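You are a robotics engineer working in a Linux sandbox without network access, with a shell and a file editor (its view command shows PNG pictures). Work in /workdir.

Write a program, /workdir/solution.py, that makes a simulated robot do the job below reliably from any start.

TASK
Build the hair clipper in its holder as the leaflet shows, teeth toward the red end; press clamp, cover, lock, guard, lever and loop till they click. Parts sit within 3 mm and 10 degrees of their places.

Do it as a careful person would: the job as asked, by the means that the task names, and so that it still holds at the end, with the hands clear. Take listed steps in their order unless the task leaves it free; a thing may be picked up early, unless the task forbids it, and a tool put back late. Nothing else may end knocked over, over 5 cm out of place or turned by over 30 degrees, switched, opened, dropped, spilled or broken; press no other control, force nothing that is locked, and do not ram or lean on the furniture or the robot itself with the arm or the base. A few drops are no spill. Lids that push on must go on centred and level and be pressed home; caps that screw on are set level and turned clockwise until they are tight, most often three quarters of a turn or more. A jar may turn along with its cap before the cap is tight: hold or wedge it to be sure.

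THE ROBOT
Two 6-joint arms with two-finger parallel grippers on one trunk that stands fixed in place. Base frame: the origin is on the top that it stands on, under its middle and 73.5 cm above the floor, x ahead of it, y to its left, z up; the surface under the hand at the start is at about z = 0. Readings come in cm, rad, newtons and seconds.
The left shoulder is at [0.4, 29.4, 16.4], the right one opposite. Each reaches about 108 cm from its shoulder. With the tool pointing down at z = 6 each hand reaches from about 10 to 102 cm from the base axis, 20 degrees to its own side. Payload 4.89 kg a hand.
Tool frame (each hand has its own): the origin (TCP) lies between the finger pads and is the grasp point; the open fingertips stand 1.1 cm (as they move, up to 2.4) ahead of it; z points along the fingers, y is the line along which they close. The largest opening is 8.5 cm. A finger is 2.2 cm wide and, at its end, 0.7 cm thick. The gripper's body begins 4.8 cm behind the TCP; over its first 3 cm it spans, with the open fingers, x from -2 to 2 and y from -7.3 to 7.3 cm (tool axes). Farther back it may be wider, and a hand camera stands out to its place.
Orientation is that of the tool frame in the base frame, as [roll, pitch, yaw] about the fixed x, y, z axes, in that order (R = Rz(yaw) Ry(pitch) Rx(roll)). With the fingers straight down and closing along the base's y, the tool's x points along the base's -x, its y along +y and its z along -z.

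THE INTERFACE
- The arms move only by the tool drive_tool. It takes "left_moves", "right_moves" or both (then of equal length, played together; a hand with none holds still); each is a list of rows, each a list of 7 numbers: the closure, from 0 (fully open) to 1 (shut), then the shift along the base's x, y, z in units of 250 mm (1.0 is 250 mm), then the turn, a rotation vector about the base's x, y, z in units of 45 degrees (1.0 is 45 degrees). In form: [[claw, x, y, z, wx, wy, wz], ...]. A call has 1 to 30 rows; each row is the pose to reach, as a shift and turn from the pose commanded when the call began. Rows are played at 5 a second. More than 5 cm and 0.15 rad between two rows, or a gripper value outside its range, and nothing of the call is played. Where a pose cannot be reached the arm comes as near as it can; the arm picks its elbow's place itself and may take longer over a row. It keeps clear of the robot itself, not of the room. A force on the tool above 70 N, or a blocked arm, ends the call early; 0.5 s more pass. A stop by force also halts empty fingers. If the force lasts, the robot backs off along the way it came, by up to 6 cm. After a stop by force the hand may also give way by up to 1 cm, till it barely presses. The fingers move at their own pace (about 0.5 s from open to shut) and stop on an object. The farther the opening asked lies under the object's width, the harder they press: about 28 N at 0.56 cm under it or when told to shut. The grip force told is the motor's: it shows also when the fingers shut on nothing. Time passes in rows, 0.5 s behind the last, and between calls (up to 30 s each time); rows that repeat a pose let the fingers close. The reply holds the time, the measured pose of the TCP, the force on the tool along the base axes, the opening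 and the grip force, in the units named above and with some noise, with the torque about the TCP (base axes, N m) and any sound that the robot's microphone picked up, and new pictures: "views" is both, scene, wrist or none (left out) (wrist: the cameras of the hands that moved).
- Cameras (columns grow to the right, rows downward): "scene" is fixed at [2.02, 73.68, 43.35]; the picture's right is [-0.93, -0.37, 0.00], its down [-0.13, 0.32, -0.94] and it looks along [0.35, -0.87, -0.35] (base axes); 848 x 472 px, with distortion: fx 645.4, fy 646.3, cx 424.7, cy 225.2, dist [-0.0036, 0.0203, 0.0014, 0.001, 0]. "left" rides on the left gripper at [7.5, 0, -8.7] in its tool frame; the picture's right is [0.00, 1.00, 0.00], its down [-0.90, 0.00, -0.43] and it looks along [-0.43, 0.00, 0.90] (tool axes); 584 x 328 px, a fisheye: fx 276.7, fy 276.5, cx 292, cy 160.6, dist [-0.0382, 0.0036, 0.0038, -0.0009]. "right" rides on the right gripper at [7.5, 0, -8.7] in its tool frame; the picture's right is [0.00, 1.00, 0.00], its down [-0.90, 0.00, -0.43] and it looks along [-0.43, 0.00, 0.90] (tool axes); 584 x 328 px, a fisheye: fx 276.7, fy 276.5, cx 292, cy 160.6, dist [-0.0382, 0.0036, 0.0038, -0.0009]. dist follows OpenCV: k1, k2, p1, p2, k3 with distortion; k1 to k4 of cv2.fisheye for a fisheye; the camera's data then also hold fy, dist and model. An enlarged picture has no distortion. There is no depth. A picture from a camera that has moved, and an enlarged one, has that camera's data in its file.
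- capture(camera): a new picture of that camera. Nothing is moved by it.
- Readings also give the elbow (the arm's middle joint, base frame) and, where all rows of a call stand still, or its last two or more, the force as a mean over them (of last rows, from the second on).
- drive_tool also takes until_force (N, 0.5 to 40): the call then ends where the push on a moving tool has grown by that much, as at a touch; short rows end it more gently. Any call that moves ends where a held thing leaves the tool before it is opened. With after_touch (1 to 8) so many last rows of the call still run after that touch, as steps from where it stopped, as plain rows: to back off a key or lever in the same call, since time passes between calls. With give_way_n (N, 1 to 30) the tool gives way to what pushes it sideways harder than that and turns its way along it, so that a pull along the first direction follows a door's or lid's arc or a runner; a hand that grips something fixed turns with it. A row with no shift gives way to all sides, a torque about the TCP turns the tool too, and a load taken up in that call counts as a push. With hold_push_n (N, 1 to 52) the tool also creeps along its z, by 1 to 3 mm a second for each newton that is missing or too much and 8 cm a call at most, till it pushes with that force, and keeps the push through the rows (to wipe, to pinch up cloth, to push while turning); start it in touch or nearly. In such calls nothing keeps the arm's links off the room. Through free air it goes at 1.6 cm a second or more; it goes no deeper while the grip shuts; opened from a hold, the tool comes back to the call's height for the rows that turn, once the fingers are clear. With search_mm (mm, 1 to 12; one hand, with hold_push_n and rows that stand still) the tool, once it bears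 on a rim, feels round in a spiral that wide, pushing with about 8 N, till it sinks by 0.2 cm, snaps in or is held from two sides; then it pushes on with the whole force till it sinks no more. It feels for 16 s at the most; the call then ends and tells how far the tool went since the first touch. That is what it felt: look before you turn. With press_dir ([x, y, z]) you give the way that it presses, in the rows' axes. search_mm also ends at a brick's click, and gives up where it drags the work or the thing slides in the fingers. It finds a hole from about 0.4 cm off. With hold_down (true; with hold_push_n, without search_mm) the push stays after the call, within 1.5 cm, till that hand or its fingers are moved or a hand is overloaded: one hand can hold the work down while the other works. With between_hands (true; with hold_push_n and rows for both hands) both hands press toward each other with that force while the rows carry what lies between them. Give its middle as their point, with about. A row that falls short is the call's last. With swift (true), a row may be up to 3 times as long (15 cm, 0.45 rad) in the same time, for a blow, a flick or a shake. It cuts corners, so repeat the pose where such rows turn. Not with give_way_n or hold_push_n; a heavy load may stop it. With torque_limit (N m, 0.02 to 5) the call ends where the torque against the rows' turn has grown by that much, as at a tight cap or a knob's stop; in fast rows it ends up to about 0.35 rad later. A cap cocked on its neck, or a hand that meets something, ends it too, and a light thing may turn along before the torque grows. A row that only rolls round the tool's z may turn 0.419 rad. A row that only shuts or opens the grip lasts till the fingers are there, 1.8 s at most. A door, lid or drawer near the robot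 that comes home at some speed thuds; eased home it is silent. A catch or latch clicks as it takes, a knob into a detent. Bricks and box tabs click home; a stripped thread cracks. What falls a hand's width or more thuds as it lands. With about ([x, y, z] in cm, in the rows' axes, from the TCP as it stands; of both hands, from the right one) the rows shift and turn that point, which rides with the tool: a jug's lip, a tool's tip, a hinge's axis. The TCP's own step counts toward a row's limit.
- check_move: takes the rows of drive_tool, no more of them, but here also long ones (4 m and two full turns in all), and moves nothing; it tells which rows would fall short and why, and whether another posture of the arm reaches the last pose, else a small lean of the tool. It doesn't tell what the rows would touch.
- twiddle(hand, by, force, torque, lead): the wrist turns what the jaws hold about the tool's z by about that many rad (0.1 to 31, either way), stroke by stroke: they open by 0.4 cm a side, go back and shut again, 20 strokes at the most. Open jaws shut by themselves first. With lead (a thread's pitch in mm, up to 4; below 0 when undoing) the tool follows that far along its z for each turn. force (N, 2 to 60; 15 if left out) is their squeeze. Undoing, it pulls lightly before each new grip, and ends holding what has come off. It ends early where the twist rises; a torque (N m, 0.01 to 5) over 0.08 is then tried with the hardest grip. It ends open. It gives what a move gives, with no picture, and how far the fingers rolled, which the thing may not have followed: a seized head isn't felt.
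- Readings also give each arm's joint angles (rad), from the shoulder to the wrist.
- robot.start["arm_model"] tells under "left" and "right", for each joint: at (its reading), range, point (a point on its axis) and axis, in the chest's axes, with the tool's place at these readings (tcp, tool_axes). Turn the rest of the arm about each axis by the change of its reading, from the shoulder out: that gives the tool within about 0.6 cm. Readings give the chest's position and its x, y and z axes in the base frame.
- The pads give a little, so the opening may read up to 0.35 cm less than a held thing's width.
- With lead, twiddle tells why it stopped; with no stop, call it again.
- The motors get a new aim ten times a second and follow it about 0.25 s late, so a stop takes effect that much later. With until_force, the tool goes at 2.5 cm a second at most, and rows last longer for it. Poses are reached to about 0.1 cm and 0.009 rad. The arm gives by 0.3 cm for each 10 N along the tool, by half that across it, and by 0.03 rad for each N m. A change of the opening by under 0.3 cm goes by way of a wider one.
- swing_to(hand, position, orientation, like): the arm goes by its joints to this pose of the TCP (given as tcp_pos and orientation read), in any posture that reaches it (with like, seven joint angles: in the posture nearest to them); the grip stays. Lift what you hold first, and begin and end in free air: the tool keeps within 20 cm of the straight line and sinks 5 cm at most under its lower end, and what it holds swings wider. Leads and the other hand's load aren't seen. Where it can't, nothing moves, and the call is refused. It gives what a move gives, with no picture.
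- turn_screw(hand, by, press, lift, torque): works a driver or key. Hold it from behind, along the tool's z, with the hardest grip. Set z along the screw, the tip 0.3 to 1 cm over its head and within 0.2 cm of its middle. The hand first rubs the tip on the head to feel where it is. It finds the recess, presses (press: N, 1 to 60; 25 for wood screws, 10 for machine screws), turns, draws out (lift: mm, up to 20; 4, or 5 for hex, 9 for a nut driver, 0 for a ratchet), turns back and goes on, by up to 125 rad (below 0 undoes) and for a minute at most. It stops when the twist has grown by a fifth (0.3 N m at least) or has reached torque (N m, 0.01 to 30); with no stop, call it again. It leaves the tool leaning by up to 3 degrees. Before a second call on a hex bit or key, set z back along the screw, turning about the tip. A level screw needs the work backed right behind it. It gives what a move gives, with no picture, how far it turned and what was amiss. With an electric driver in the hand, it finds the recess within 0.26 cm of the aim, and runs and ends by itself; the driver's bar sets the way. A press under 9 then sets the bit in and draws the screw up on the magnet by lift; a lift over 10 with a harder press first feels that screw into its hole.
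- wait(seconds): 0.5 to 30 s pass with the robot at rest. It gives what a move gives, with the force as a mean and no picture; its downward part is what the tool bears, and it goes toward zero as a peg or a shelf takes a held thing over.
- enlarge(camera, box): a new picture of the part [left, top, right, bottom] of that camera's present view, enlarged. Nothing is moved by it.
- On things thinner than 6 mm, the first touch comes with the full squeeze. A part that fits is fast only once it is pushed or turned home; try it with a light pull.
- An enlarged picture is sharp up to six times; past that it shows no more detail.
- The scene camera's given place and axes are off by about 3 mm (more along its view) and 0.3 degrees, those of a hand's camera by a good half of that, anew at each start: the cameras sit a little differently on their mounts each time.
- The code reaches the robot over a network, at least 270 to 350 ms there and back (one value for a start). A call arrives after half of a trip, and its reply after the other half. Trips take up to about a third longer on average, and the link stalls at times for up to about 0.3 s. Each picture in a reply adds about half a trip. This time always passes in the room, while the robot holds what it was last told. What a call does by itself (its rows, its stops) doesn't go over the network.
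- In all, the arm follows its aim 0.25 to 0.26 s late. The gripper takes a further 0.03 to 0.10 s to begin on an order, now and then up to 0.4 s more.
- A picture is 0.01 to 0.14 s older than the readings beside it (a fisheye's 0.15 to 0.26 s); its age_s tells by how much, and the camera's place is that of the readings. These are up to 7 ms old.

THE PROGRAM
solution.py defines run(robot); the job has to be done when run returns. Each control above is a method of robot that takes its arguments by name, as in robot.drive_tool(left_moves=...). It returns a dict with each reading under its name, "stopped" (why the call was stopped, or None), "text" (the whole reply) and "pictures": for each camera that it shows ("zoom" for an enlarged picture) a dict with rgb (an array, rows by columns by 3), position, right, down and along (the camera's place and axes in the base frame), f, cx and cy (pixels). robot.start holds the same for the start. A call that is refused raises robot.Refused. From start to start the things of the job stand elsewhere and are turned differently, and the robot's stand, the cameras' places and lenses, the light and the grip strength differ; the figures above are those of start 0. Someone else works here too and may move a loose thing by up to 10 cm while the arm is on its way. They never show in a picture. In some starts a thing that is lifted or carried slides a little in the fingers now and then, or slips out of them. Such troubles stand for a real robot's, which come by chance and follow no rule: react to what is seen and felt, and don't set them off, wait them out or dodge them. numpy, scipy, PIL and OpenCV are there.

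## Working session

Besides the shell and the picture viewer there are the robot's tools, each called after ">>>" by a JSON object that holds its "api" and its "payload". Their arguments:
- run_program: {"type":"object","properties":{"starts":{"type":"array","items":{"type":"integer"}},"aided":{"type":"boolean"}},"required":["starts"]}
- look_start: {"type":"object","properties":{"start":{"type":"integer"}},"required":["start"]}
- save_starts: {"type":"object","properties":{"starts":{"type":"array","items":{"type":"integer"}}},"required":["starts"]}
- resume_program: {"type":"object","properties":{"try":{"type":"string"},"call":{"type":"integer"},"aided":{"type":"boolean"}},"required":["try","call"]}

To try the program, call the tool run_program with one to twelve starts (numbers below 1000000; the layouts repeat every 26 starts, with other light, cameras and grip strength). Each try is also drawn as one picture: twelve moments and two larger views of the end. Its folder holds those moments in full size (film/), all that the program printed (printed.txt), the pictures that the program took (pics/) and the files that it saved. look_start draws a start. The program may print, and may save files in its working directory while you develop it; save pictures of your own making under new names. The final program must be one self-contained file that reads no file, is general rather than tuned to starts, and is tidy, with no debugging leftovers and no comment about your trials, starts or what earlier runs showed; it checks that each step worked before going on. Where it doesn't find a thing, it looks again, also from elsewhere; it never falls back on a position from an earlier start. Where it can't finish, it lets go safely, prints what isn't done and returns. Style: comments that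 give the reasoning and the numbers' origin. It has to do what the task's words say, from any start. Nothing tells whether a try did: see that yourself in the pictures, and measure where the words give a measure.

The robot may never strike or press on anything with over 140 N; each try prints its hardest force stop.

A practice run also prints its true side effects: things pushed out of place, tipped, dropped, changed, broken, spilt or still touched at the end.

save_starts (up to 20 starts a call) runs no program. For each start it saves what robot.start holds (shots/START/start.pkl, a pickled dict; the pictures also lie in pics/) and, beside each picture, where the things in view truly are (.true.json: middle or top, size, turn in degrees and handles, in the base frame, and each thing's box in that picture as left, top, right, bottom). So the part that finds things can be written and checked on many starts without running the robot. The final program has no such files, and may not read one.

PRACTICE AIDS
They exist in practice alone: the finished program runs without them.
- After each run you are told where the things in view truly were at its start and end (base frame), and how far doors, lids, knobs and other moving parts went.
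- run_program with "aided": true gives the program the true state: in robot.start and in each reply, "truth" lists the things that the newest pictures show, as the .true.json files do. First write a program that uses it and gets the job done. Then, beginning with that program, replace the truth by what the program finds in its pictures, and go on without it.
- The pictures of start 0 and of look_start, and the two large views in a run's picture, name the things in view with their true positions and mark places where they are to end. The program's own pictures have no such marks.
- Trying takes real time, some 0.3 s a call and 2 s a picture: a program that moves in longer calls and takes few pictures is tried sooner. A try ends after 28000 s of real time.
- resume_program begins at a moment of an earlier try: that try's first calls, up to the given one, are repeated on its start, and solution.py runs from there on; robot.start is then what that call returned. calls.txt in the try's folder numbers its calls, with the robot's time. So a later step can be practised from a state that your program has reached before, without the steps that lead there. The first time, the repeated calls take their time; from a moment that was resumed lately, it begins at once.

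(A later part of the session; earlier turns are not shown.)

>>> {"api": "run_program", "payload": {"starts": [130,131,132,133,135,136,137,138,140,141,144,145]}}

```text
start 130: the program ran to its end; ended at 654 s after 130 calls; force stops 0; side effects: none; picture: runs/036_start130/film.png
truly, at the start (base frame, cm): open clipper shell middle [52.5, 25.4, 1.7], turned -164.0 degrees; switch slider middle [35.3, 14.6, 0.9], turned -106.0 degrees; circuit board middle [21.4, -25.0, 2.0], turned -73.0 degrees; battery pack middle [26.3, -14.7, 1.0], turned 99.0 degrees; clipper motor middle [44.0, -10.0, 0.9], turned -25.0 degrees; drive block middle [18.1, -10.9, 0.5], turned -77.0 degrees; gold comb plate middle [23.1, -30.4, 1.5], turned -73.0 degrees; steel comb plate middle [25.1, -36.9, 1.6], turned -73.0 degrees; motor clamp middle [31.2, 7.5, 0.8], turned -18.0 degrees; clipper cover middle [41.1, -36.8, 1.0], turned -123.0 degrees; plate lock middle [29.5, -47.7, 0.5], turned -117.0 degrees; grey guard comb middle [45.3, -23.8, 0.9], turned 85.0 degrees; taper lever middle [33.1, 22.4, 0.6], turned -147.0 degrees; hanging loop middle [20.6, 19.3, 0.5], turned 55.0 degrees; clipper leaflet middle [60.9, -9.5, 13.3], turned -90.0 degrees
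truly, at the end (base frame, cm): open clipper shell middle [52.5, 25.4, 1.7], turned -164.0 degrees; switch slider middle [35.3, 14.6, 0.9], turned -106.0 degrees; circuit board middle [21.4, -25.0, 2.0], turned -73.0 degrees; battery pack middle [26.3, -14.7, 1.0], turned 99.0 degrees; clipper motor middle [44.0, -10.0, 0.9], turned -25.0 degrees; drive block middle [18.1, -10.9, 0.5], turned -77.0 degrees; gold comb plate middle [23.1, -30.4, 1.5], turned -73.0 degrees; steel comb plate middle [25.1, -36.9, 1.6], turned -73.0 degrees; motor clamp middle [31.2, 7.5, 0.8], turned -18.0 degrees; clipper cover middle [41.1, -36.8, 1.0], turned -123.0 degrees; plate lock middle [29.5, -47.7, 0.5], turned -117.0 degrees; grey guard comb middle [45.3, -23.8, 0.9], turned 85.0 degrees; taper lever middle [33.1, 22.4, 0.6], turned -147.0 degrees; hanging loop middle [20.6, 19.3, 0.5], turned 55.0 degrees
Stopped: it is not to be found where a hand can get at it. Not built in: shell, slider, board, motor, battery, clamp, cover, block, gold plate, steel plate, lock, guard, lever, loop

start 131: the program ran to its end; ended at 902 s after 460 calls; force stops 0; side effects: none; picture: runs/036_start131/film.png
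truly, at the start (base frame, cm): open clipper shell middle [22.8, 28.3, 1.7], turned 17.0 degrees; switch slider middle [14.9, -8.3, 0.9], turned 16.0 degrees; circuit board middle [38.0, -28.9, 2.0], turned -60.0 degrees; battery pack middle [33.7, 16.9, 1.0], turned 39.0 degrees; clipper motor middle [21.4, 0.7, 0.9], turned 101.0 degrees; drive block middle [54.8, -37.3, 0.5], turned -134.0 degrees; gold comb plate middle [40.9, -33.8, 1.5], turned -60.0 degrees; steel comb plate middle [44.3, -39.7, 1.6], turned -60.0 degrees; motor clamp middle [41.3, 18.3, 0.8], turned -119.0 degrees; clipper cover middle [45.1, -14.4, 1.0], turned 68.0 degrees; plate lock middle [13.3, -14.8, 0.5], turned 146.0 degrees; grey guard comb middle [23.6, -17.6, 0.9], turned 116.0 degrees; taper lever middle [25.2, 8.3, 0.6], turned -104.0 degrees; hanging loop middle [44.4, 7.1, 0.5], turned 47.0 degrees; clipper leaflet middle [60.9, -9.5, 13.3], turned -90.0 degrees; ribbed rest middle [41.4, -34.7, 0.7], turned -60.0 degrees
truly, at the end (base frame, cm): open clipper shell middle [34.3, -8.3, 4.7], turned -90.0 degrees; switch slider middle [35.0, -9.0, 4.3], turned 90.0 degrees; circuit board middle [35.1, -9.0, 5.0], turned -89.0 degrees; battery pack middle [35.1, -4.6, 4.4], turned -91.0 degrees; clipper motor middle [35.1, -12.3, 4.3], turned -90.0 degrees; drive block middle [35.0, -15.7, 5.0], turned -90.0 degrees; gold comb plate middle [35.1, -16.4, 5.6], turned -90.0 degrees; steel comb plate middle [35.1, -16.4, 5.9], turned -90.0 degrees; motor clamp middle [35.1, -12.1, 4.8], turned -90.0 degrees; clipper cover middle [35.1, -7.8, 5.6], turned -90.0 degrees; plate lock middle [35.1, -15.4, 6.6], turned 90.0 degrees; grey guard comb middle [35.1, -18.0, 6.2],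 turned -90.0 degrees; taper lever middle [31.9, -11.4, 4.8], turned -90.0 degrees; hanging loop middle [35.1, 0.6, 4.7], turned -90.0 degrees

start 132: the program ran to its end; ended at 959 s after 476 calls; force stops 0; side effects: none; picture: runs/036_start132/film.png
truly, at the start (base frame, cm): open clipper shell middle [32.2, 37.2, 1.7], turned -122.0 degrees; switch slider middle [21.9, 6.8, 0.9], turned -115.0 degrees; circuit board middle [30.2, -23.2, 2.0], turned -92.0 degrees; battery pack middle [39.8, 1.9, 1.0], turned 59.0 degrees; clipper motor middle [7.6, 1.3, 0.9], turned -83.0 degrees; drive block middle [34.9, -44.3, 0.5], turned -59.0 degrees; gold comb plate middle [30.1, -28.9, 1.5], turned -92.0 degrees; steel comb plate middle [29.9, -35.7, 1.6], turned -92.0 degrees; motor clamp middle [39.0, 12.3, 0.8], turned 12.0 degrees; clipper cover middle [47.2, -29.6, 1.0], turned 109.0 degrees; plate lock middle [11.3, -18.5, 0.5], turned -133.0 degrees; grey guard comb middle [19.7, -33.9, 0.9], turned 159.0 degrees; taper lever middle [13.3, -11.2, 0.6], turned -14.0 degrees; hanging loop middle [20.3, 13.5, 0.5], turned 62.0 degrees; clipper leaflet middle [54.5, 2.7, 13.3], turned -91.0 degrees; ribbed rest middle [30.0, -29.9, 0.7], turned -92.0 degrees
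truly, at the end (base frame, cm): open clipper shell middle [29.2, -3.2, 4.7], turned -90.0 degrees; switch slider middle [29.9, -3.8, 4.3], turned 180.0 degrees; circuit board middle [29.9, -3.9, 5.0], turned -90.0 degrees; battery pack middle [29.9, 0.4, 4.4], turned -89.0 degrees; clipper motor middle [30.0, -7.1, 4.3], turned -90.0 degrees; drive block middle [29.9, -10.6, 5.0], turned -90.0 degrees; gold comb plate middle [30.0, -11.2, 5.6], turned -90.0 degrees; steel comb plate middle [29.9, -11.3, 5.9], turned -90.0 degrees; motor clamp middle [29.9, -6.9, 4.8], turned -91.0 degrees; clipper cover middle [29.9, -2.6, 5.6], turned -90.0 degrees; plate lock middle [29.9, -10.2, 6.6], turned -90.0 degrees; grey guard comb middle [29.9, -12.9, 6.2], turned -90.0 degrees; taper lever middle [26.8, -6.2, 4.8], turned -90.0 degrees; hanging loop middle [30.0, 5.7, 4.7], turned -90.0 degrees

start 133: the program ran to its end; ended at 1005 s after 513 calls; force stops 0; side effects: none; picture: runs/036_start133/film.png
truly, at the start (base frame, cm): open clipper shell middle [39.7, 23.9, 1.7], turned -118.0 degrees; switch slider middle [45.8, 6.6, 0.9], turned -162.0 degrees; circuit board middle [26.0, -24.2, 2.0], turned -95.0 degrees; battery pack middle [18.1, 0.6, 1.0], turned 147.0 degrees; clipper motor middle [26.5, 17.1, 0.9], turned 21.0 degrees; drive block middle [45.5, -5.1, 0.5], turned -34.0 degrees; gold comb plate middle [25.5, -29.9, 1.5], turned -95.0 degrees; steel comb plate middle [24.9, -36.7, 1.6], turned -95.0 degrees; motor clamp middle [21.9, 5.8, 0.8], turned 90.0 degrees; clipper cover middle [15.7, -16.2, 1.0], turned -115.0 degrees; plate lock middle [45.5, -12.2, 0.5], turned -29.0 degrees; grey guard comb middle [35.7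, -43.9, 0.9], turned 100.0 degrees; taper lever middle [26.0, -4.4, 0.6], turned 91.0 degrees; hanging loop middle [37.0, 10.6, 0.5], turned -37.0 degrees; clipper leaflet middle [59.6, -2.1, 13.3], turned -92.0 degrees
truly, at the end (base frame, cm): open clipper shell middle [34.2, -3.2, 4.7], turned -90.0 degrees; circuit board middle [35.0, -3.9, 5.0], turned -90.0 degrees; battery pack middle [35.0, 0.4, 4.4], turned -90.0 degrees; clipper motor middle [35.0, -7.2, 4.3], turned -90.0 degrees; drive block middle [35.0, -10.6, 5.0], turned -90.0 degrees; gold comb plate middle [35.0, -11.3, 5.6], turned -90.0 degrees; steel comb plate middle [34.9, -11.4, 5.9], turned -90.0 degrees; motor clamp middle [35.0, -7.0, 4.8], turned 90.0 degrees; clipper cover middle [34.9, -2.7, 5.6], turned -90.0 degrees; plate lock middle [35.0, -10.3, 6.6], turned -90.0 degrees; grey guard comb middle [35.0, -12.9, 6.2], turned -90.0 degrees; taper lever middle [31.8, -6.3, 4.8], turned -90.0 degrees; hanging loop middle [34.9, 5.7, 4.7], turned -90.0 degrees

start 135: the program ran to its end; ended at 997 s after 496 calls; force stops 0; side effects: none; picture: runs/036_start135/film.png
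truly, at the start (base frame, cm): open clipper shell middle [35.5, 36.5, 1.7], turned 64.0 degrees; switch slider middle [36.8, 15.0, 0.9], turned -79.0 degrees; circuit board middle [41.1, 0.3, 2.0], turned -85.0 degrees; battery pack middle [8.4, 13.6, 1.0], turned -174.0 degrees; clipper motor middle [35.6, 20.4, 0.9], turned 22.0 degrees; drive block middle [6.8, -6.4, 0.5], turned -60.0 degrees; gold comb plate middle [41.6, -5.4, 1.5], turned -85.0 degrees; steel comb plate middle [42.1, -12.2, 1.6], turned -85.0 degrees; motor clamp middle [42.8, 15.9, 0.8], turned 36.0 degrees; clipper cover middle [40.3, -27.2, 1.0], turned 172.0 degrees; plate lock middle [19.4, -0.5, 0.5], turned 134.0 degrees; grey guard comb middle [20.3, -35.6, 0.9], turned -117.0 degrees; taper lever middle [15.4, 14.4, 0.6], turned -62.0 degrees; hanging loop middle [22.1, 29.1, 0.5], turned -161.0 degrees; clipper leaflet middle [56.0, 5.5, 13.3], turned -90.0 degrees; ribbed rest middle [41.6, -6.4, 0.7], turned -85.0 degrees
truly, at the end (base frame, cm): open clipper shell middle [29.3, 6.7, 4.7], turned -90.0 degrees; circuit board middle [30.1, 6.1, 5.0], turned -89.0 degrees; battery pack middle [30.0, 10.4, 4.4], turned -90.0 degrees; clipper motor middle [30.0, 2.8, 4.3], turned -91.0 degrees; drive block middle [30.0, -0.7, 5.0], turned -90.0 degrees; gold comb plate middle [30.0, -1.4, 5.6], turned -90.0 degrees; steel comb plate middle [30.0, -1.4, 5.9], turned -90.0 degrees; motor clamp middle [30.0, 3.0, 4.8], turned -90.0 degrees; clipper cover middle [30.0, 7.3, 5.6], turned -90.0 degrees; plate lock middle [30.0, -0.3, 6.6], turned 90.0 degrees; grey guard comb middle [30.0, -3.0, 6.2], turned -90.0 degrees; taper lever middle [26.9, 3.7, 4.8], turned -90.0 degrees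; hanging loop middle [30.1, 15.7, 4.7], turned -90.0 degrees

start 136: the program ran to its end; ended at 929 s after 470 calls; force stops 0; side effects: none; picture: runs/036_start136/film.png
truly, at the start (base frame, cm): open clipper shell middle [42.4, 36.3, 1.7], turned 94.0 degrees; switch slider middle [43.2, -9.1, 0.9], turned -29.0 degrees; circuit board middle [28.8, -21.4, 2.0], turned -84.0 degrees; battery pack middle [43.8, 4.9, 1.0], turned -169.0 degrees; clipper motor middle [35.0, 35.1, 0.9], turned -101.0 degrees; drive block middle [11.3, -3.4, 0.5], turned -2.0 degrees; gold comb plate middle [29.4, -27.1, 1.5], turned -84.0 degrees; steel comb plate middle [30.2, -33.8, 1.6], turned -84.0 degrees; motor clamp middle [21.2, -4.8, 0.8], turned 88.0 degrees; clipper cover middle [46.0, -35.7, 1.0], turned -166.0 degrees; plate lock middle [36.4, -16.6, 0.5], turned -20.0 degrees; grey guard comb middle [18.6, -32.2, 0.9], turned -66.0 degrees; taper lever middle [21.9, 33.8, 0.6], turned -171.0 degrees; hanging loop middle [24.9, 8.0, 0.5], turned -12.0 degrees; clipper leaflet middle [59.2, 0.7, 13.3], turned -90.0 degrees; ribbed rest middle [29.5, -28.1, 0.7], turned -84.0 degrees
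truly, at the end (base frame, cm): open clipper shell middle [34.3, 1.8, 4.7], turned -90.0 degrees; circuit board middle [35.0, 1.1, 5.0], turned -90.0 degrees; battery pack middle [35.0, 5.4, 4.4], turned -90.0 degrees; clipper motor middle [35.0, -2.2, 4.3], turned -90.0 degrees; drive block middle [35.0, -5.6, 5.0], turned -90.0 degrees; gold comb plate middle [35.0, -6.3, 5.6], turned -90.0 degrees; steel comb plate middle [35.0, -6.4, 5.9], turned -90.0 degrees; motor clamp middle [35.0, -2.0, 4.8], turned 90.0 degrees; clipper cover middle [35.0, 2.3, 5.6], turned -90.0 degrees; plate lock middle [35.0, -5.3, 6.6], turned -91.0 degrees; grey guard comb middle [35.0, -7.9, 6.2], turned -90.0 degrees; taper lever middle [31.9, -1.3, 4.8], turned -90.0 degrees; hanging loop middle [35.0, 10.7, 4.7], turned -90.0 degrees

start 137: the program ran to its end; ended at 900 s after 437 calls; force stops 1, the hardest at 70 N; side effects: none; picture: runs/036_start137/film.png
truly, at the start (base frame, cm): open clipper shell middle [46.7, 41.9, 1.7], turned -153.0 degrees; switch slider middle [10.8, 21.4, 0.9], turned 112.0 degrees; circuit board middle [36.6, -9.4, 2.0], turned -120.0 degrees; battery pack middle [34.9, 23.3, 1.0], turned 47.0 degrees; clipper motor middle [21.9, 6.7, 0.9], turned 4.0 degrees; drive block middle [27.0, 23.1, 0.5], turned 138.0 degrees; gold comb plate middle [33.8, -14.3, 1.5], turned -120.0 degrees; steel comb plate middle [30.3, -20.2, 1.6], turned -120.0 degrees; motor clamp middle [21.2, 33.1, 0.8], turned 20.0 degrees; clipper cover middle [39.4, -30.7, 1.0], turned 4.0 degrees; plate lock middle [23.0, -11.8, 0.5], turned -51.0 degrees; grey guard comb middle [12.2, -7.8, 0.9], turned -102.0 degrees; taper lever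 middle [14.1, 14.7, 0.6], turned -135.0 degrees; hanging loop middle [-0.9, 16.6, 0.5], turned -34.0 degrees; clipper leaflet middle [55.1, 4.7, 13.3], turned -88.0 degrees; practice head leaflet middle [56.4, 72.5, 13.3], turned -90.0 degrees
truly, at the end (base frame, cm): open clipper shell middle [29.3, 6.7, 4.7], turned -90.0 degrees; switch slider middle [30.0, 6.1, 4.3], turned 180.0 degrees; circuit board middle [30.0, 6.0, 5.0], turned -89.0 degrees; battery pack middle [30.0, 10.4, 4.4], turned -91.0 degrees; clipper motor middle [29.9, 2.7, 4.3], turned -90.0 degrees; drive block middle [30.0, -0.7, 5.0], turned -90.0 degrees; gold comb plate middle [30.0, -1.3, 5.6], turned -91.0 degrees; steel comb plate middle [30.0, -1.4, 5.9], turned -90.0 degrees; motor clamp middle [30.0, 3.0, 4.8], turned 90.0 degrees; clipper cover middle [30.0, 7.3, 5.6], turned -90.0 degrees; plate lock middle [30.0, -0.3, 6.6], turned 89.0 degrees; grey guard comb middle [29.9, -3.0, 6.2], turned -90.0 degrees; taper lever middle [26.8, 3.7, 4.8], turned -90.0 degrees; hanging loop middle [30.0, 15.6, 4.7], turned -90.0 degrees

start 138: the program ran to its end; ended at 972 s after 482 calls; force stops 0; side effects: none; picture: runs/036_start138/film.png
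truly, at the start (base frame, cm): open clipper shell middle [39.5, 40.2, 1.7], turned -118.0 degrees; switch slider middle [42.9, 1.7, 0.9], turned 147.0 degrees; circuit board middle [38.9, -15.0, 2.0], turned -91.0 degrees; battery pack middle [42.2, 27.8, 1.0], turned 12.0 degrees; clipper motor middle [23.9, 15.8, 0.9], turned 38.0 degrees; drive block middle [27.6, 2.6, 0.5], turned -110.0 degrees; gold comb plate middle [38.8, -20.7, 1.5], turned -91.0 degrees; steel comb plate middle [38.7, -27.5, 1.6], turned -91.0 degrees; motor clamp middle [22.0, 8.0, 0.8], turned -68.0 degrees; clipper cover middle [52.0, -26.3, 1.0], turned 29.0 degrees; plate lock middle [13.6, -6.2, 0.5], turned -84.0 degrees; grey guard comb middle [14.8, 2.6, 0.9], turned -158.0 degrees; taper lever middle [34.3, 24.8, 0.6], turned -89.0 degrees; hanging loop middle [28.0, 30.4, 0.5], turned 40.0 degrees; clipper leaflet middle [60.9, 5.5, 13.3], turned -90.0 degrees; ribbed rest middle [38.8, -21.7, 0.7], turned -91.0 degrees
truly, at the end (base frame, cm): open clipper shell middle [34.2, 6.7, 4.7], turned -90.0 degrees; circuit board middle [35.0, 6.0, 5.0], turned -90.0 degrees; battery pack middle [35.0, 10.3, 4.4], turned -90.0 degrees; clipper motor middle [34.9, 2.7, 4.3], turned -90.0 degrees; drive block middle [34.9, -0.7, 5.0], turned -91.0 degrees; gold comb plate middle [34.9, -1.3, 5.6], turned -90.0 degrees; steel comb plate middle [34.9, -1.4, 5.9], turned -90.0 degrees; motor clamp middle [35.0, 3.0, 4.8], turned 90.0 degrees; clipper cover middle [34.9, 7.3, 5.6], turned -90.0 degrees; plate lock middle [35.0, -0.3, 6.6], turned 90.0 degrees; grey guard comb middle [35.0, -3.0, 6.2], turned -90.0 degrees; taper lever middle [31.8, 3.6, 4.8], turned -91.0 degrees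; hanging loop middle [34.9, 15.6, 4.7], turned -89.0 degrees

start 140: the program ran to its end; ended at 1040 s after 508 calls; force stops 0; side effects: head clip pink was pushed out of place; picture: runs/036_start140/film.png
truly, at the start (base frame, cm): open clipper shell middle [32.8, 24.2, 1.7], turned -90.0 degrees; switch slider middle [46.8, 19.0, 0.9], turned -64.0 degrees; circuit board middle [28.7, -25.8, 2.0], turned -101.0 degrees; battery pack middle [24.7, 31.9, 1.0], turned -85.0 degrees; clipper motor middle [22.6, 25.0, 0.9], turned 179.0 degrees; drive block middle [15.7, -2.1, 0.5], turned -96.0 degrees; gold comb plate middle [27.6, -31.4, 1.5], turned -101.0 degrees; steel comb plate middle [26.3, -38.0, 1.6], turned -101.0 degrees; motor clamp middle [13.7, -20.6, 0.8], turned -91.0 degrees; clipper cover middle [16.9, -12.6, 1.0], turned -178.0 degrees; plate lock middle [16.5, -31.9, 0.5], turned -43.0 degrees; grey guard comb middle [18.2, -39.0, 0.9], turned 33.0 degrees; taper lever middle [27.9, 11.7, 0.6], turned -145.0 degrees; hanging loop middle [38.3, 5.9, 0.5], turned -130.0 degrees; clipper leaflet middle [53.7, -4.5, 13.3], turned -90.0 degrees; ribbed rest middle [27.4, -32.3, 0.7], turned -101.0 degrees
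truly, at the end (base frame, cm): open clipper shell middle [29.3, -3.3, 4.7], turned -90.0 degrees; circuit board middle [30.0, -3.9, 5.0], turned -90.0 degrees; battery pack middle [30.0, 0.4, 4.4], turned -90.0 degrees; clipper motor middle [30.0, -7.2, 4.3], turned -90.0 degrees; drive block middle [30.0, -10.7, 5.0], turned -90.0 degrees; gold comb plate middle [30.0, -11.3, 5.6], turned -90.0 degrees; steel comb plate middle [30.0, -11.4, 5.9], turned -90.0 degrees; motor clamp middle [30.0, -7.0, 4.8], turned -90.0 degrees; clipper cover middle [30.0, -2.7, 5.6], turned -90.0 degrees; plate lock middle [30.0, -10.3, 6.6], turned -90.0 degrees; grey guard comb middle [30.0, -13.0, 6.2], turned -90.0 degrees; taper lever middle [26.9, -6.3, 4.8], turned -90.0 degrees; hanging loop middle [30.0, 5.7, 4.7], turned -90.0 degrees

start 141: the program ran to its end; ended at 974 s after 495 calls; force stops 0; side effects: none; picture: runs/036_start141/film.png
truly, at the start (base frame, cm): open clipper shell middle [42.8, 15.6, 1.7], turned -77.0 degrees; switch slider middle [26.2, 1.9, 0.9], turned 21.0 degrees; circuit board middle [33.0, -29.2, 2.0], turned -105.0 degrees; battery pack middle [21.3, -21.6, 1.0], turned 148.0 degrees; clipper motor middle [28.5, -7.5, 0.9], turned -145.0 degrees; drive block middle [43.7, -31.8, 0.5], turned -159.0 degrees; gold comb plate middle [31.6, -34.7, 1.5], turned -105.0 degrees; steel comb plate middle [29.8, -41.3, 1.6], turned -105.0 degrees; motor clamp middle [25.5, -2.1, 0.8], turned 118.0 degrees; clipper cover middle [45.9, -7.6, 1.0], turned -88.0 degrees; plate lock middle [22.5, -12.9, 0.5], turned 30.0 degrees; grey guard comb middle [7.3, -29.0, 0.9], turned -169.0 degrees; taper lever middle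 [28.1, 33.0, 0.6], turned -119.0 degrees; hanging loop middle [31.2, 8.8, 0.5], turned 16.0 degrees; clipper leaflet middle [60.8, -9.1, 13.3], turned -88.0 degrees; ribbed rest middle [31.3, -35.7, 0.7], turned -105.0 degrees
truly, at the end (base frame, cm): open clipper shell middle [34.3, -8.3, 4.7], turned -90.0 degrees; circuit board middle [35.0, -8.9, 5.0], turned -91.0 degrees; battery pack middle [35.0, -4.6, 4.4], turned -91.0 degrees; clipper motor middle [34.9, -12.2, 4.3], turned -90.0 degrees; drive block middle [35.0, -15.7, 5.0], turned -91.0 degrees; gold comb plate middle [34.9, -16.3, 5.6], turned -90.0 degrees; steel comb plate middle [35.0, -16.4, 5.9], turned -90.0 degrees; motor clamp middle [35.0, -12.0, 4.8], turned -90.0 degrees; clipper cover middle [35.0, -7.7, 5.6], turned -91.0 degrees; plate lock middle [35.0, -15.3, 6.6], turned 89.0 degrees; grey guard comb middle [34.9, -18.0, 6.2], turned -90.0 degrees; taper lever middle [31.8, -11.3, 4.8], turned -90.0 degrees; hanging loop middle [35.1, 0.7, 4.7], turned -90.0 degrees

start 144: the program ran to its end; ended at 1190 s after 609 calls; force stops 0; side effects: none; picture: runs/036_start144/film.png
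truly, at the start (base frame, cm): open clipper shell middle [28.8, 20.7, 1.7], turned 2.0 degrees; switch slider middle [28.8, -17.7, 0.9], turned 72.0 degrees; circuit board middle [18.7, -8.1, 2.0], turned -107.0 degrees; battery pack middle [39.0, 7.1, 1.0], turned 69.0 degrees; drive block middle [37.9, -5.8, 0.5], turned -68.0 degrees; gold comb plate middle [17.0, -13.6, 1.5], turned -107.0 degrees; steel comb plate middle [15.0, -20.1, 1.6], turned -107.0 degrees; motor clamp middle [21.4, 44.2, 0.8], turned -23.0 degrees; clipper cover middle [38.3, -34.6, 1.0], turned -121.0 degrees; plate lock middle [24.2, -28.1, 0.5], turned 161.0 degrees; grey guard comb middle [10.0, 7.8, 0.9], turned 38.0 degrees; taper lever middle [17.0, 7.5, 0.6], turned 88.0 degrees; hanging loop middle [21.4, 28.7, 0.5], turned 175.0 degrees; clipper leaflet middle [53.3, 0.4, 13.3], turned -89.0 degrees; ribbed rest middle [16.7, -14.5, 0.7], turned -107.0 degrees
truly, at the end (base frame, cm): open clipper shell middle [29.3, 1.8, 4.7], turned -90.0 degrees; switch slider middle [30.0, 1.1, 4.3], turned 0.0 degrees; circuit board middle [30.0, 1.1, 5.0], turned -91.0 degrees; battery pack middle [30.0, 5.4, 4.4], turned -90.0 degrees; clipper motor middle [30.0, -2.1, 4.3], turned -90.0 degrees; drive block middle [30.0, -5.6, 5.0], turned -90.0 degrees; gold comb plate middle [30.0, -6.3, 5.6], turned -90.0 degrees; steel comb plate middle [30.0, -6.3, 5.9], turned -90.0 degrees; motor clamp middle [30.0, -2.0, 4.8], turned 90.0 degrees; clipper cover middle [30.0, 2.3, 5.6], turned -90.0 degrees; plate lock middle [30.0, -5.3, 6.6], turned -90.0 degrees; grey guard comb middle [30.0, -7.9, 6.2], turned -90.0 degrees; taper lever middle [26.9, -1.3, 4.8], turned -91.0 degrees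; hanging loop middle [30.0, 10.7, 4.7], turned -91.0 degrees

start 145: the program ran to its end; ended at 1216 s after 602 calls; force stops 0; side effects: none; picture: runs/036_start145/film.png
truly, at the start (base frame, cm): open clipper shell middle [40.0, 24.8, 1.7], turned -96.0 degrees; switch slider middle [26.5, 3.6, 0.9], turned 151.0 degrees; circuit board middle [39.4, -25.7, 2.0], turned -74.0 degrees; battery pack middle [45.1, 6.6, 1.0], turned -94.0 degrees; clipper motor middle [13.2, 16.7, 0.9], turned -58.0 degrees; drive block middle [18.9, -11.9, 0.5], turned -123.0 degrees; gold comb plate middle [41.1, -31.2, 1.5], turned -74.0 degrees; steel comb plate middle [43.0, -37.7, 1.6], turned -74.0 degrees; motor clamp middle [44.3, -8.1, 0.8], turned -153.0 degrees; clipper cover middle [27.4, -31.7, 1.0], turned 98.0 degrees; plate lock middle [17.5, -44.9, 0.5], turned 152.0 degrees; grey guard comb middle [31.8, -49.3, 0.9], turned -12.0 degrees; taper lever middle [15.8, -0.5, 0.6], turned -41.0 degrees; hanging loop middle [31.5, 10.4, 0.5], turned 83.0 degrees; clipper leaflet middle [59.9, -16.6, 13.3], turned -95.0 degrees; ribbed rest middle [41.3, -32.2, 0.7], turned -74.0 degrees
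truly, at the end (base frame, cm): open clipper shell middle [34.3, -8.2, 4.7], turned -90.0 degrees; switch slider middle [35.0, -8.9, 4.3], turned 90.0 degrees; circuit board middle [35.0, -8.9, 5.0], turned -90.0 degrees; battery pack middle [35.0, -4.6, 4.4], turned -90.0 degrees; clipper motor middle [35.0, -12.1, 4.3], turned -90.0 degrees; drive block middle [35.0, -15.6, 5.0], turned -91.0 degrees; gold comb plate middle [35.0, -16.3, 5.6], turned -91.0 degrees; steel comb plate middle [35.0, -16.3, 5.9], turned -90.0 degrees; motor clamp middle [35.0, -11.9, 4.8], turned 90.0 degrees; clipper cover middle [35.0, -7.6, 5.6], turned -90.0 degrees; plate lock middle [35.0, -15.2, 6.6], turned -89.0 degrees; grey guard comb middle [35.0, -17.9, 6.2], turned -91.0 degrees; taper lever middle [31.9, -11.2, 4.8], turned -90.0 degrees; hanging loop middle [35.0, 0.7, 4.7], turned -90.0 degrees
```

```bash
cd /workdir; ls runs/036_start130 runs/036_start130/pics | head -80; cut -c1-200 runs/036_start130/calls.txt | sed -n '1,135p' | awk '{print}' | cut -c1-110 | head -70
```

```text
runs/036_start130:
calls.txt
film
film.png
pics
printed.txt
solution.py

runs/036_start130/pics:
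000_left.json
000_left.png
000_right.json
000_right.png
000_scene.json
000_scene.png
006_right.json
006_right.png
009_zoom.json
009_zoom.png
010_zoom.json
010_zoom.png
015_zoom.json
015_zoom.png
016_zoom.json
016_zoom.png
020_zoom.json
020_zoom.png
023_zoom.json
023_zoom.png
026_zoom.json
026_zoom.png
029_zoom.json
029_zoom.png
033_left.json
033_left.png
036_zoom.json
036_zoom.png
037_zoom.json
037_zoom.png
042_zoom.json
042_zoom.png
043_zoom.json
043_zoom.png
047_zoom.json
047_zoom.png
049_zoom.json
049_zoom.png
052_zoom.json
052_zoom.png
054_zoom.json
054_zoom.png
057_zoom.json
057_zoom.png
059_zoom.json
059_zoom.png
061_zoom.json
061_zoom.png
064_zoom.json
064_zoom.png
066_zoom.json
066_zoom.png
067_zoom.json
067_zoom.png
072_zoom.json
072_zoom.png
073_zoom.json
073_zoom.png
077_zoom.json
077_zoom.png
078_zoom.json
078_zoom.png
082_zoom.json
082_zoom.png
083_zoom.json
083_zoom.png
086_zoom.json
086_zoom.png
088_zoom.json
088_zoom.png
089_zoom.json
1 1.8 s drive_tool
2 3.0 s drive_tool
3 7.4 s drive_tool
4 11.2 s drive_tool
5 11.5 s capture
6 18.1 s drive_tool
7 18.4 s enlarge
8 29.7 s enlarge
9 49.4 s drive_tool
10 50.5 s drive_tool
11 50.8 s enlarge
12 60.2 s enlarge
13 75.7 s drive_tool
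14 76.0 s enlarge
15 81.1 s drive_tool
16 81.3 s enlarge
17 86.3 s drive_tool
18 86.7 s enlarge
19 91.8 s drive_tool
20 92.0 s enlarge
21 98.4 s drive_tool
22 101.6 s drive_tool
23 101.9 s capture
24 107.9 s drive_tool
25 108.2 s enlarge
26 119.8 s enlarge
27 134.1 s drive_tool
28 135.3 s drive_tool
29 135.6 s enlarge
30 145.1 s enlarge
31 156.4 s drive_tool
32 156.7 s enlarge
33 161.7 s drive_tool
34 161.9 s enlarge
35 166.9 s drive_tool
36 167.2 s enlarge
37 172.1 s drive_tool
38 172.4 s enlarge
39 177.5 s drive_tool
40 177.8 s enlarge
41 181.2 s drive_tool
42 181.4 s enlarge
43 186.4 s drive_tool
44 186.7 s enlarge
45 190.3 s drive_tool
46 190.6 s enlarge
47 197.3 s drive_tool
48 197.6 s enlarge
49 208.3 s enlarge
50 221.3 s drive_tool
51 222.5 s drive_tool
52 222.8 s enlarge
53 228.7 s enlarge
54 237.8 s drive_tool
55 243.6 s drive_tool
56 243.9 s enlarge
57 248.7 s enlarge
58 261.5 s drive_tool
59 262.7 s drive_tool
60 262.9 s enlarge
61 268.3 s enlarge
62 279.5 s drive_tool
63 279.8 s enlarge
64 285.8 s drive_tool
65 286.1 s enlarge
66 292.2 s enlarge
67 305.8 s drive_tool
68 307.0 s drive_tool
69 307.3 s enlarge
70 313.0 s enlarge
```

View /workdir/runs/036_start140/film.png

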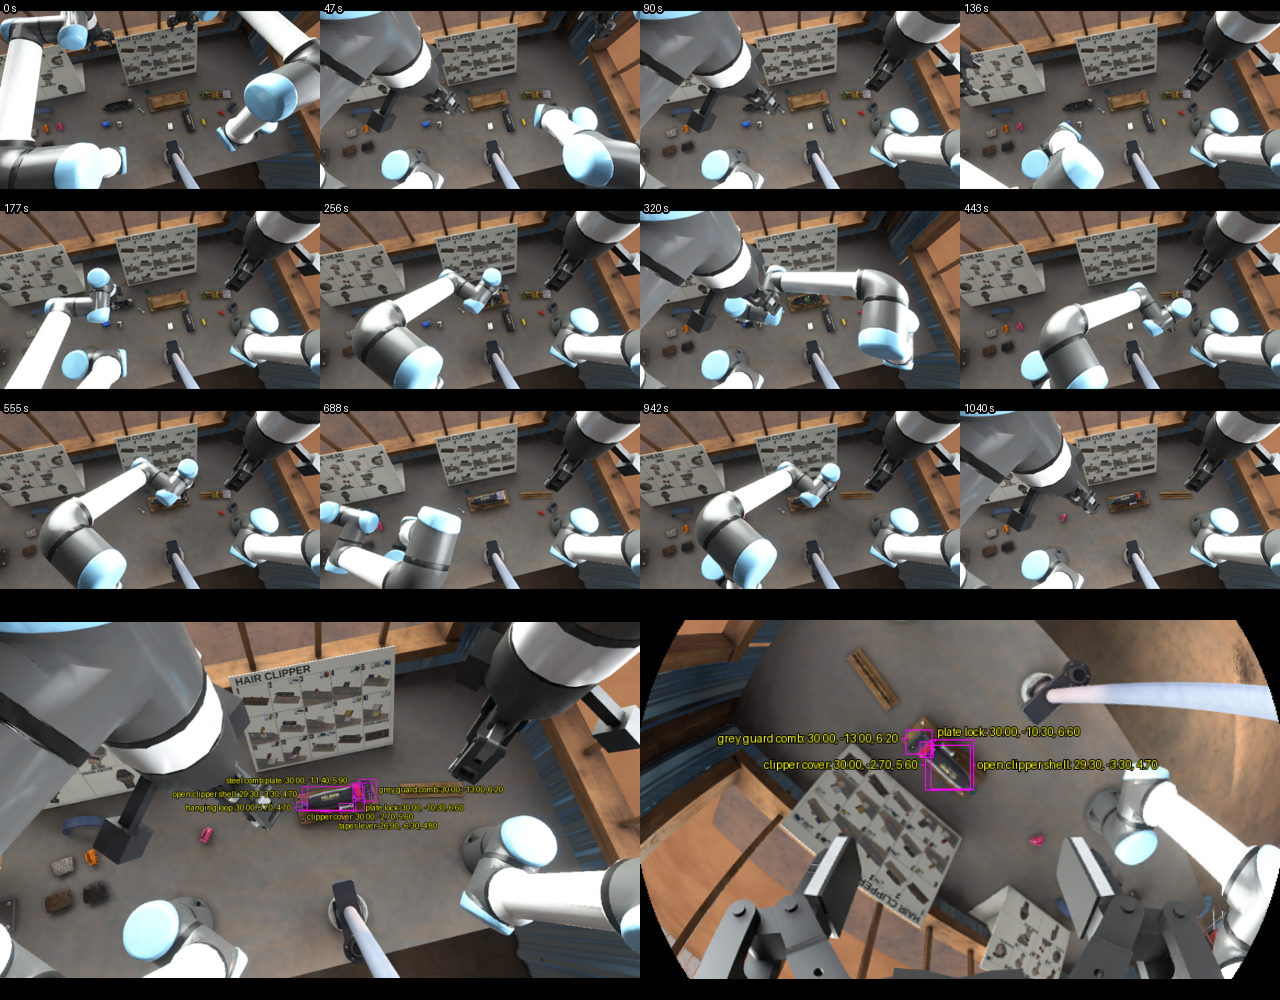

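```bash
cd /workdir && cat dev/pm.py; grep -n "enlarge\|capture" runs/036_start140/calls.txt | awk '{printf "%s:%s ",$1,$2}' | sed 's/[0-9]*:\([0-9]*:\)/\1/g'; echo; ls runs/036_start140/pics | grep png | tr '\n' ' ' | sed 's/_zoom.png//g'; cat runs/036_start140/pics/009_zoom.json | head -c 900
```

```text
from lib import *
run,cols,w=sys.argv[1],int(sys.argv[2]),int(sys.argv[3])
ims=[label(cv2.resize(cv2.imread(glob.glob('runs/%s/pics/%03d_*.png'%(run,int(n)))[0]),(w,w),interpolation=cv2.INTER_AREA),n) for n in sys.argv[4:]]
mont(ims,cols,'v/a.png')
5:11.5 7:18.5 8:35.0 11:48.4 12:59.6 14:68.1 16:73.4 18:78.6 20:83.9 23:93.8 25:100.4 26:114.0 29:127.4 30:136.2 32:146.8 34:152.1 36:157.3 38:162.7 40:168.1 42:171.8 45:177.4 48:186.9 52:193.1 54:198.9 62:209.3 64:215.3 66:219.0 69:224.2 72:229.2 77:234.8 80:243.9 94:259.9 96:265.4 98:269.0 101:274.8 104:280.2 108:284.7 110:289.4 118:300.2 120:305.8 122:309.5 126:320.5 129:325.8 134:331.2 137:343.1 143:351.3 145:356.9 147:360.6 150:366.2 154:377.6 160:384.1 162:389.4 176:406.1 178:411.8 180:415.4 185:431.5 189:443.1 193:448.0 195:452.9 203:468.1 205:471.7 209:480.6 212:486.5 217:492.4 219:498.1 231:516.9 233:520.6 236:526.5 239:531.8 244:537.8 246:542.0 255:555.2 257:560.8 259:564.5 262:570.3 265:575.8 271:582.5 273:587.1 287:604.0 289:609.4 291:613.2 294:619.0 297:625.1 302:631.1 304:636.0 311:646.1 313:651.9 315:655.6 318:663.1 321:668.5 326:679.6 330:691.4 334:699.1 338:711.0 344:717.7 353:737.7 358:750.9 360:755.6 362:762.0 363:764.0 366:773.1 367:775.1 370:785.5 371:787.3 374:796.7 375:798.5 378:807.0 381:812.3 386:817.8 395:836.3 398:841.6 406:850.0 408:854.5 415:867.8 417:871.5 420:878.9 423:887.3 429:894.8 439:918.2 442:924.7 447:931.2 449:936.7 456:949.9 458:953.5 461:958.4 464:963.9 469:969.4 471:974.3 479:989.7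 481:993.4 484:1000.3 487:1005.9 492:1011.9 494:1016.2 
000_left.png 000_right.png 000_scene.png 006_right.png 009 010 015 016 020 023 026 029 033_left.png 036 037 042 043 047 049 052 054 057 059 063 067 071 074 082 085 087 091 094 099 103 118 120 122 126 129 134 136 145 147 149 154 157 162 166 172 175 177 180 185 191 193 208 210 212 218 223 227 229 238 240 244 247 252 255 267 269 273 276 281 283 293 295 297 300 303 309 312 326 328 330 334 337 342 344 351 354 356 359 362 367 372 376 380 386 396 401 403 405 406 410 411 414 415 418 419 423 426 431 440 443 452 454 461 463 466 469 476 486 489 494 496 504 506 509 512 517 519 527 530 533 536 541 543 {"position": [24.95, -0.32, 58.76], "right": [1.0, -0.0012, 0.0037], "down": [-0.0027, -0.9035, 0.4286], "along": [0.0028, -0.4286, -0.9035], "f": 653.7, "cx": 444.9, "cy": 481.9, "age_s": 0.242}
```

```bash
cd /workdir && python3 dev/pm.py 036_start140 4 350 009 010 015 016 036 037 042 043 367 372 376 380 386 396 401 403
```

```text
(no output)
```

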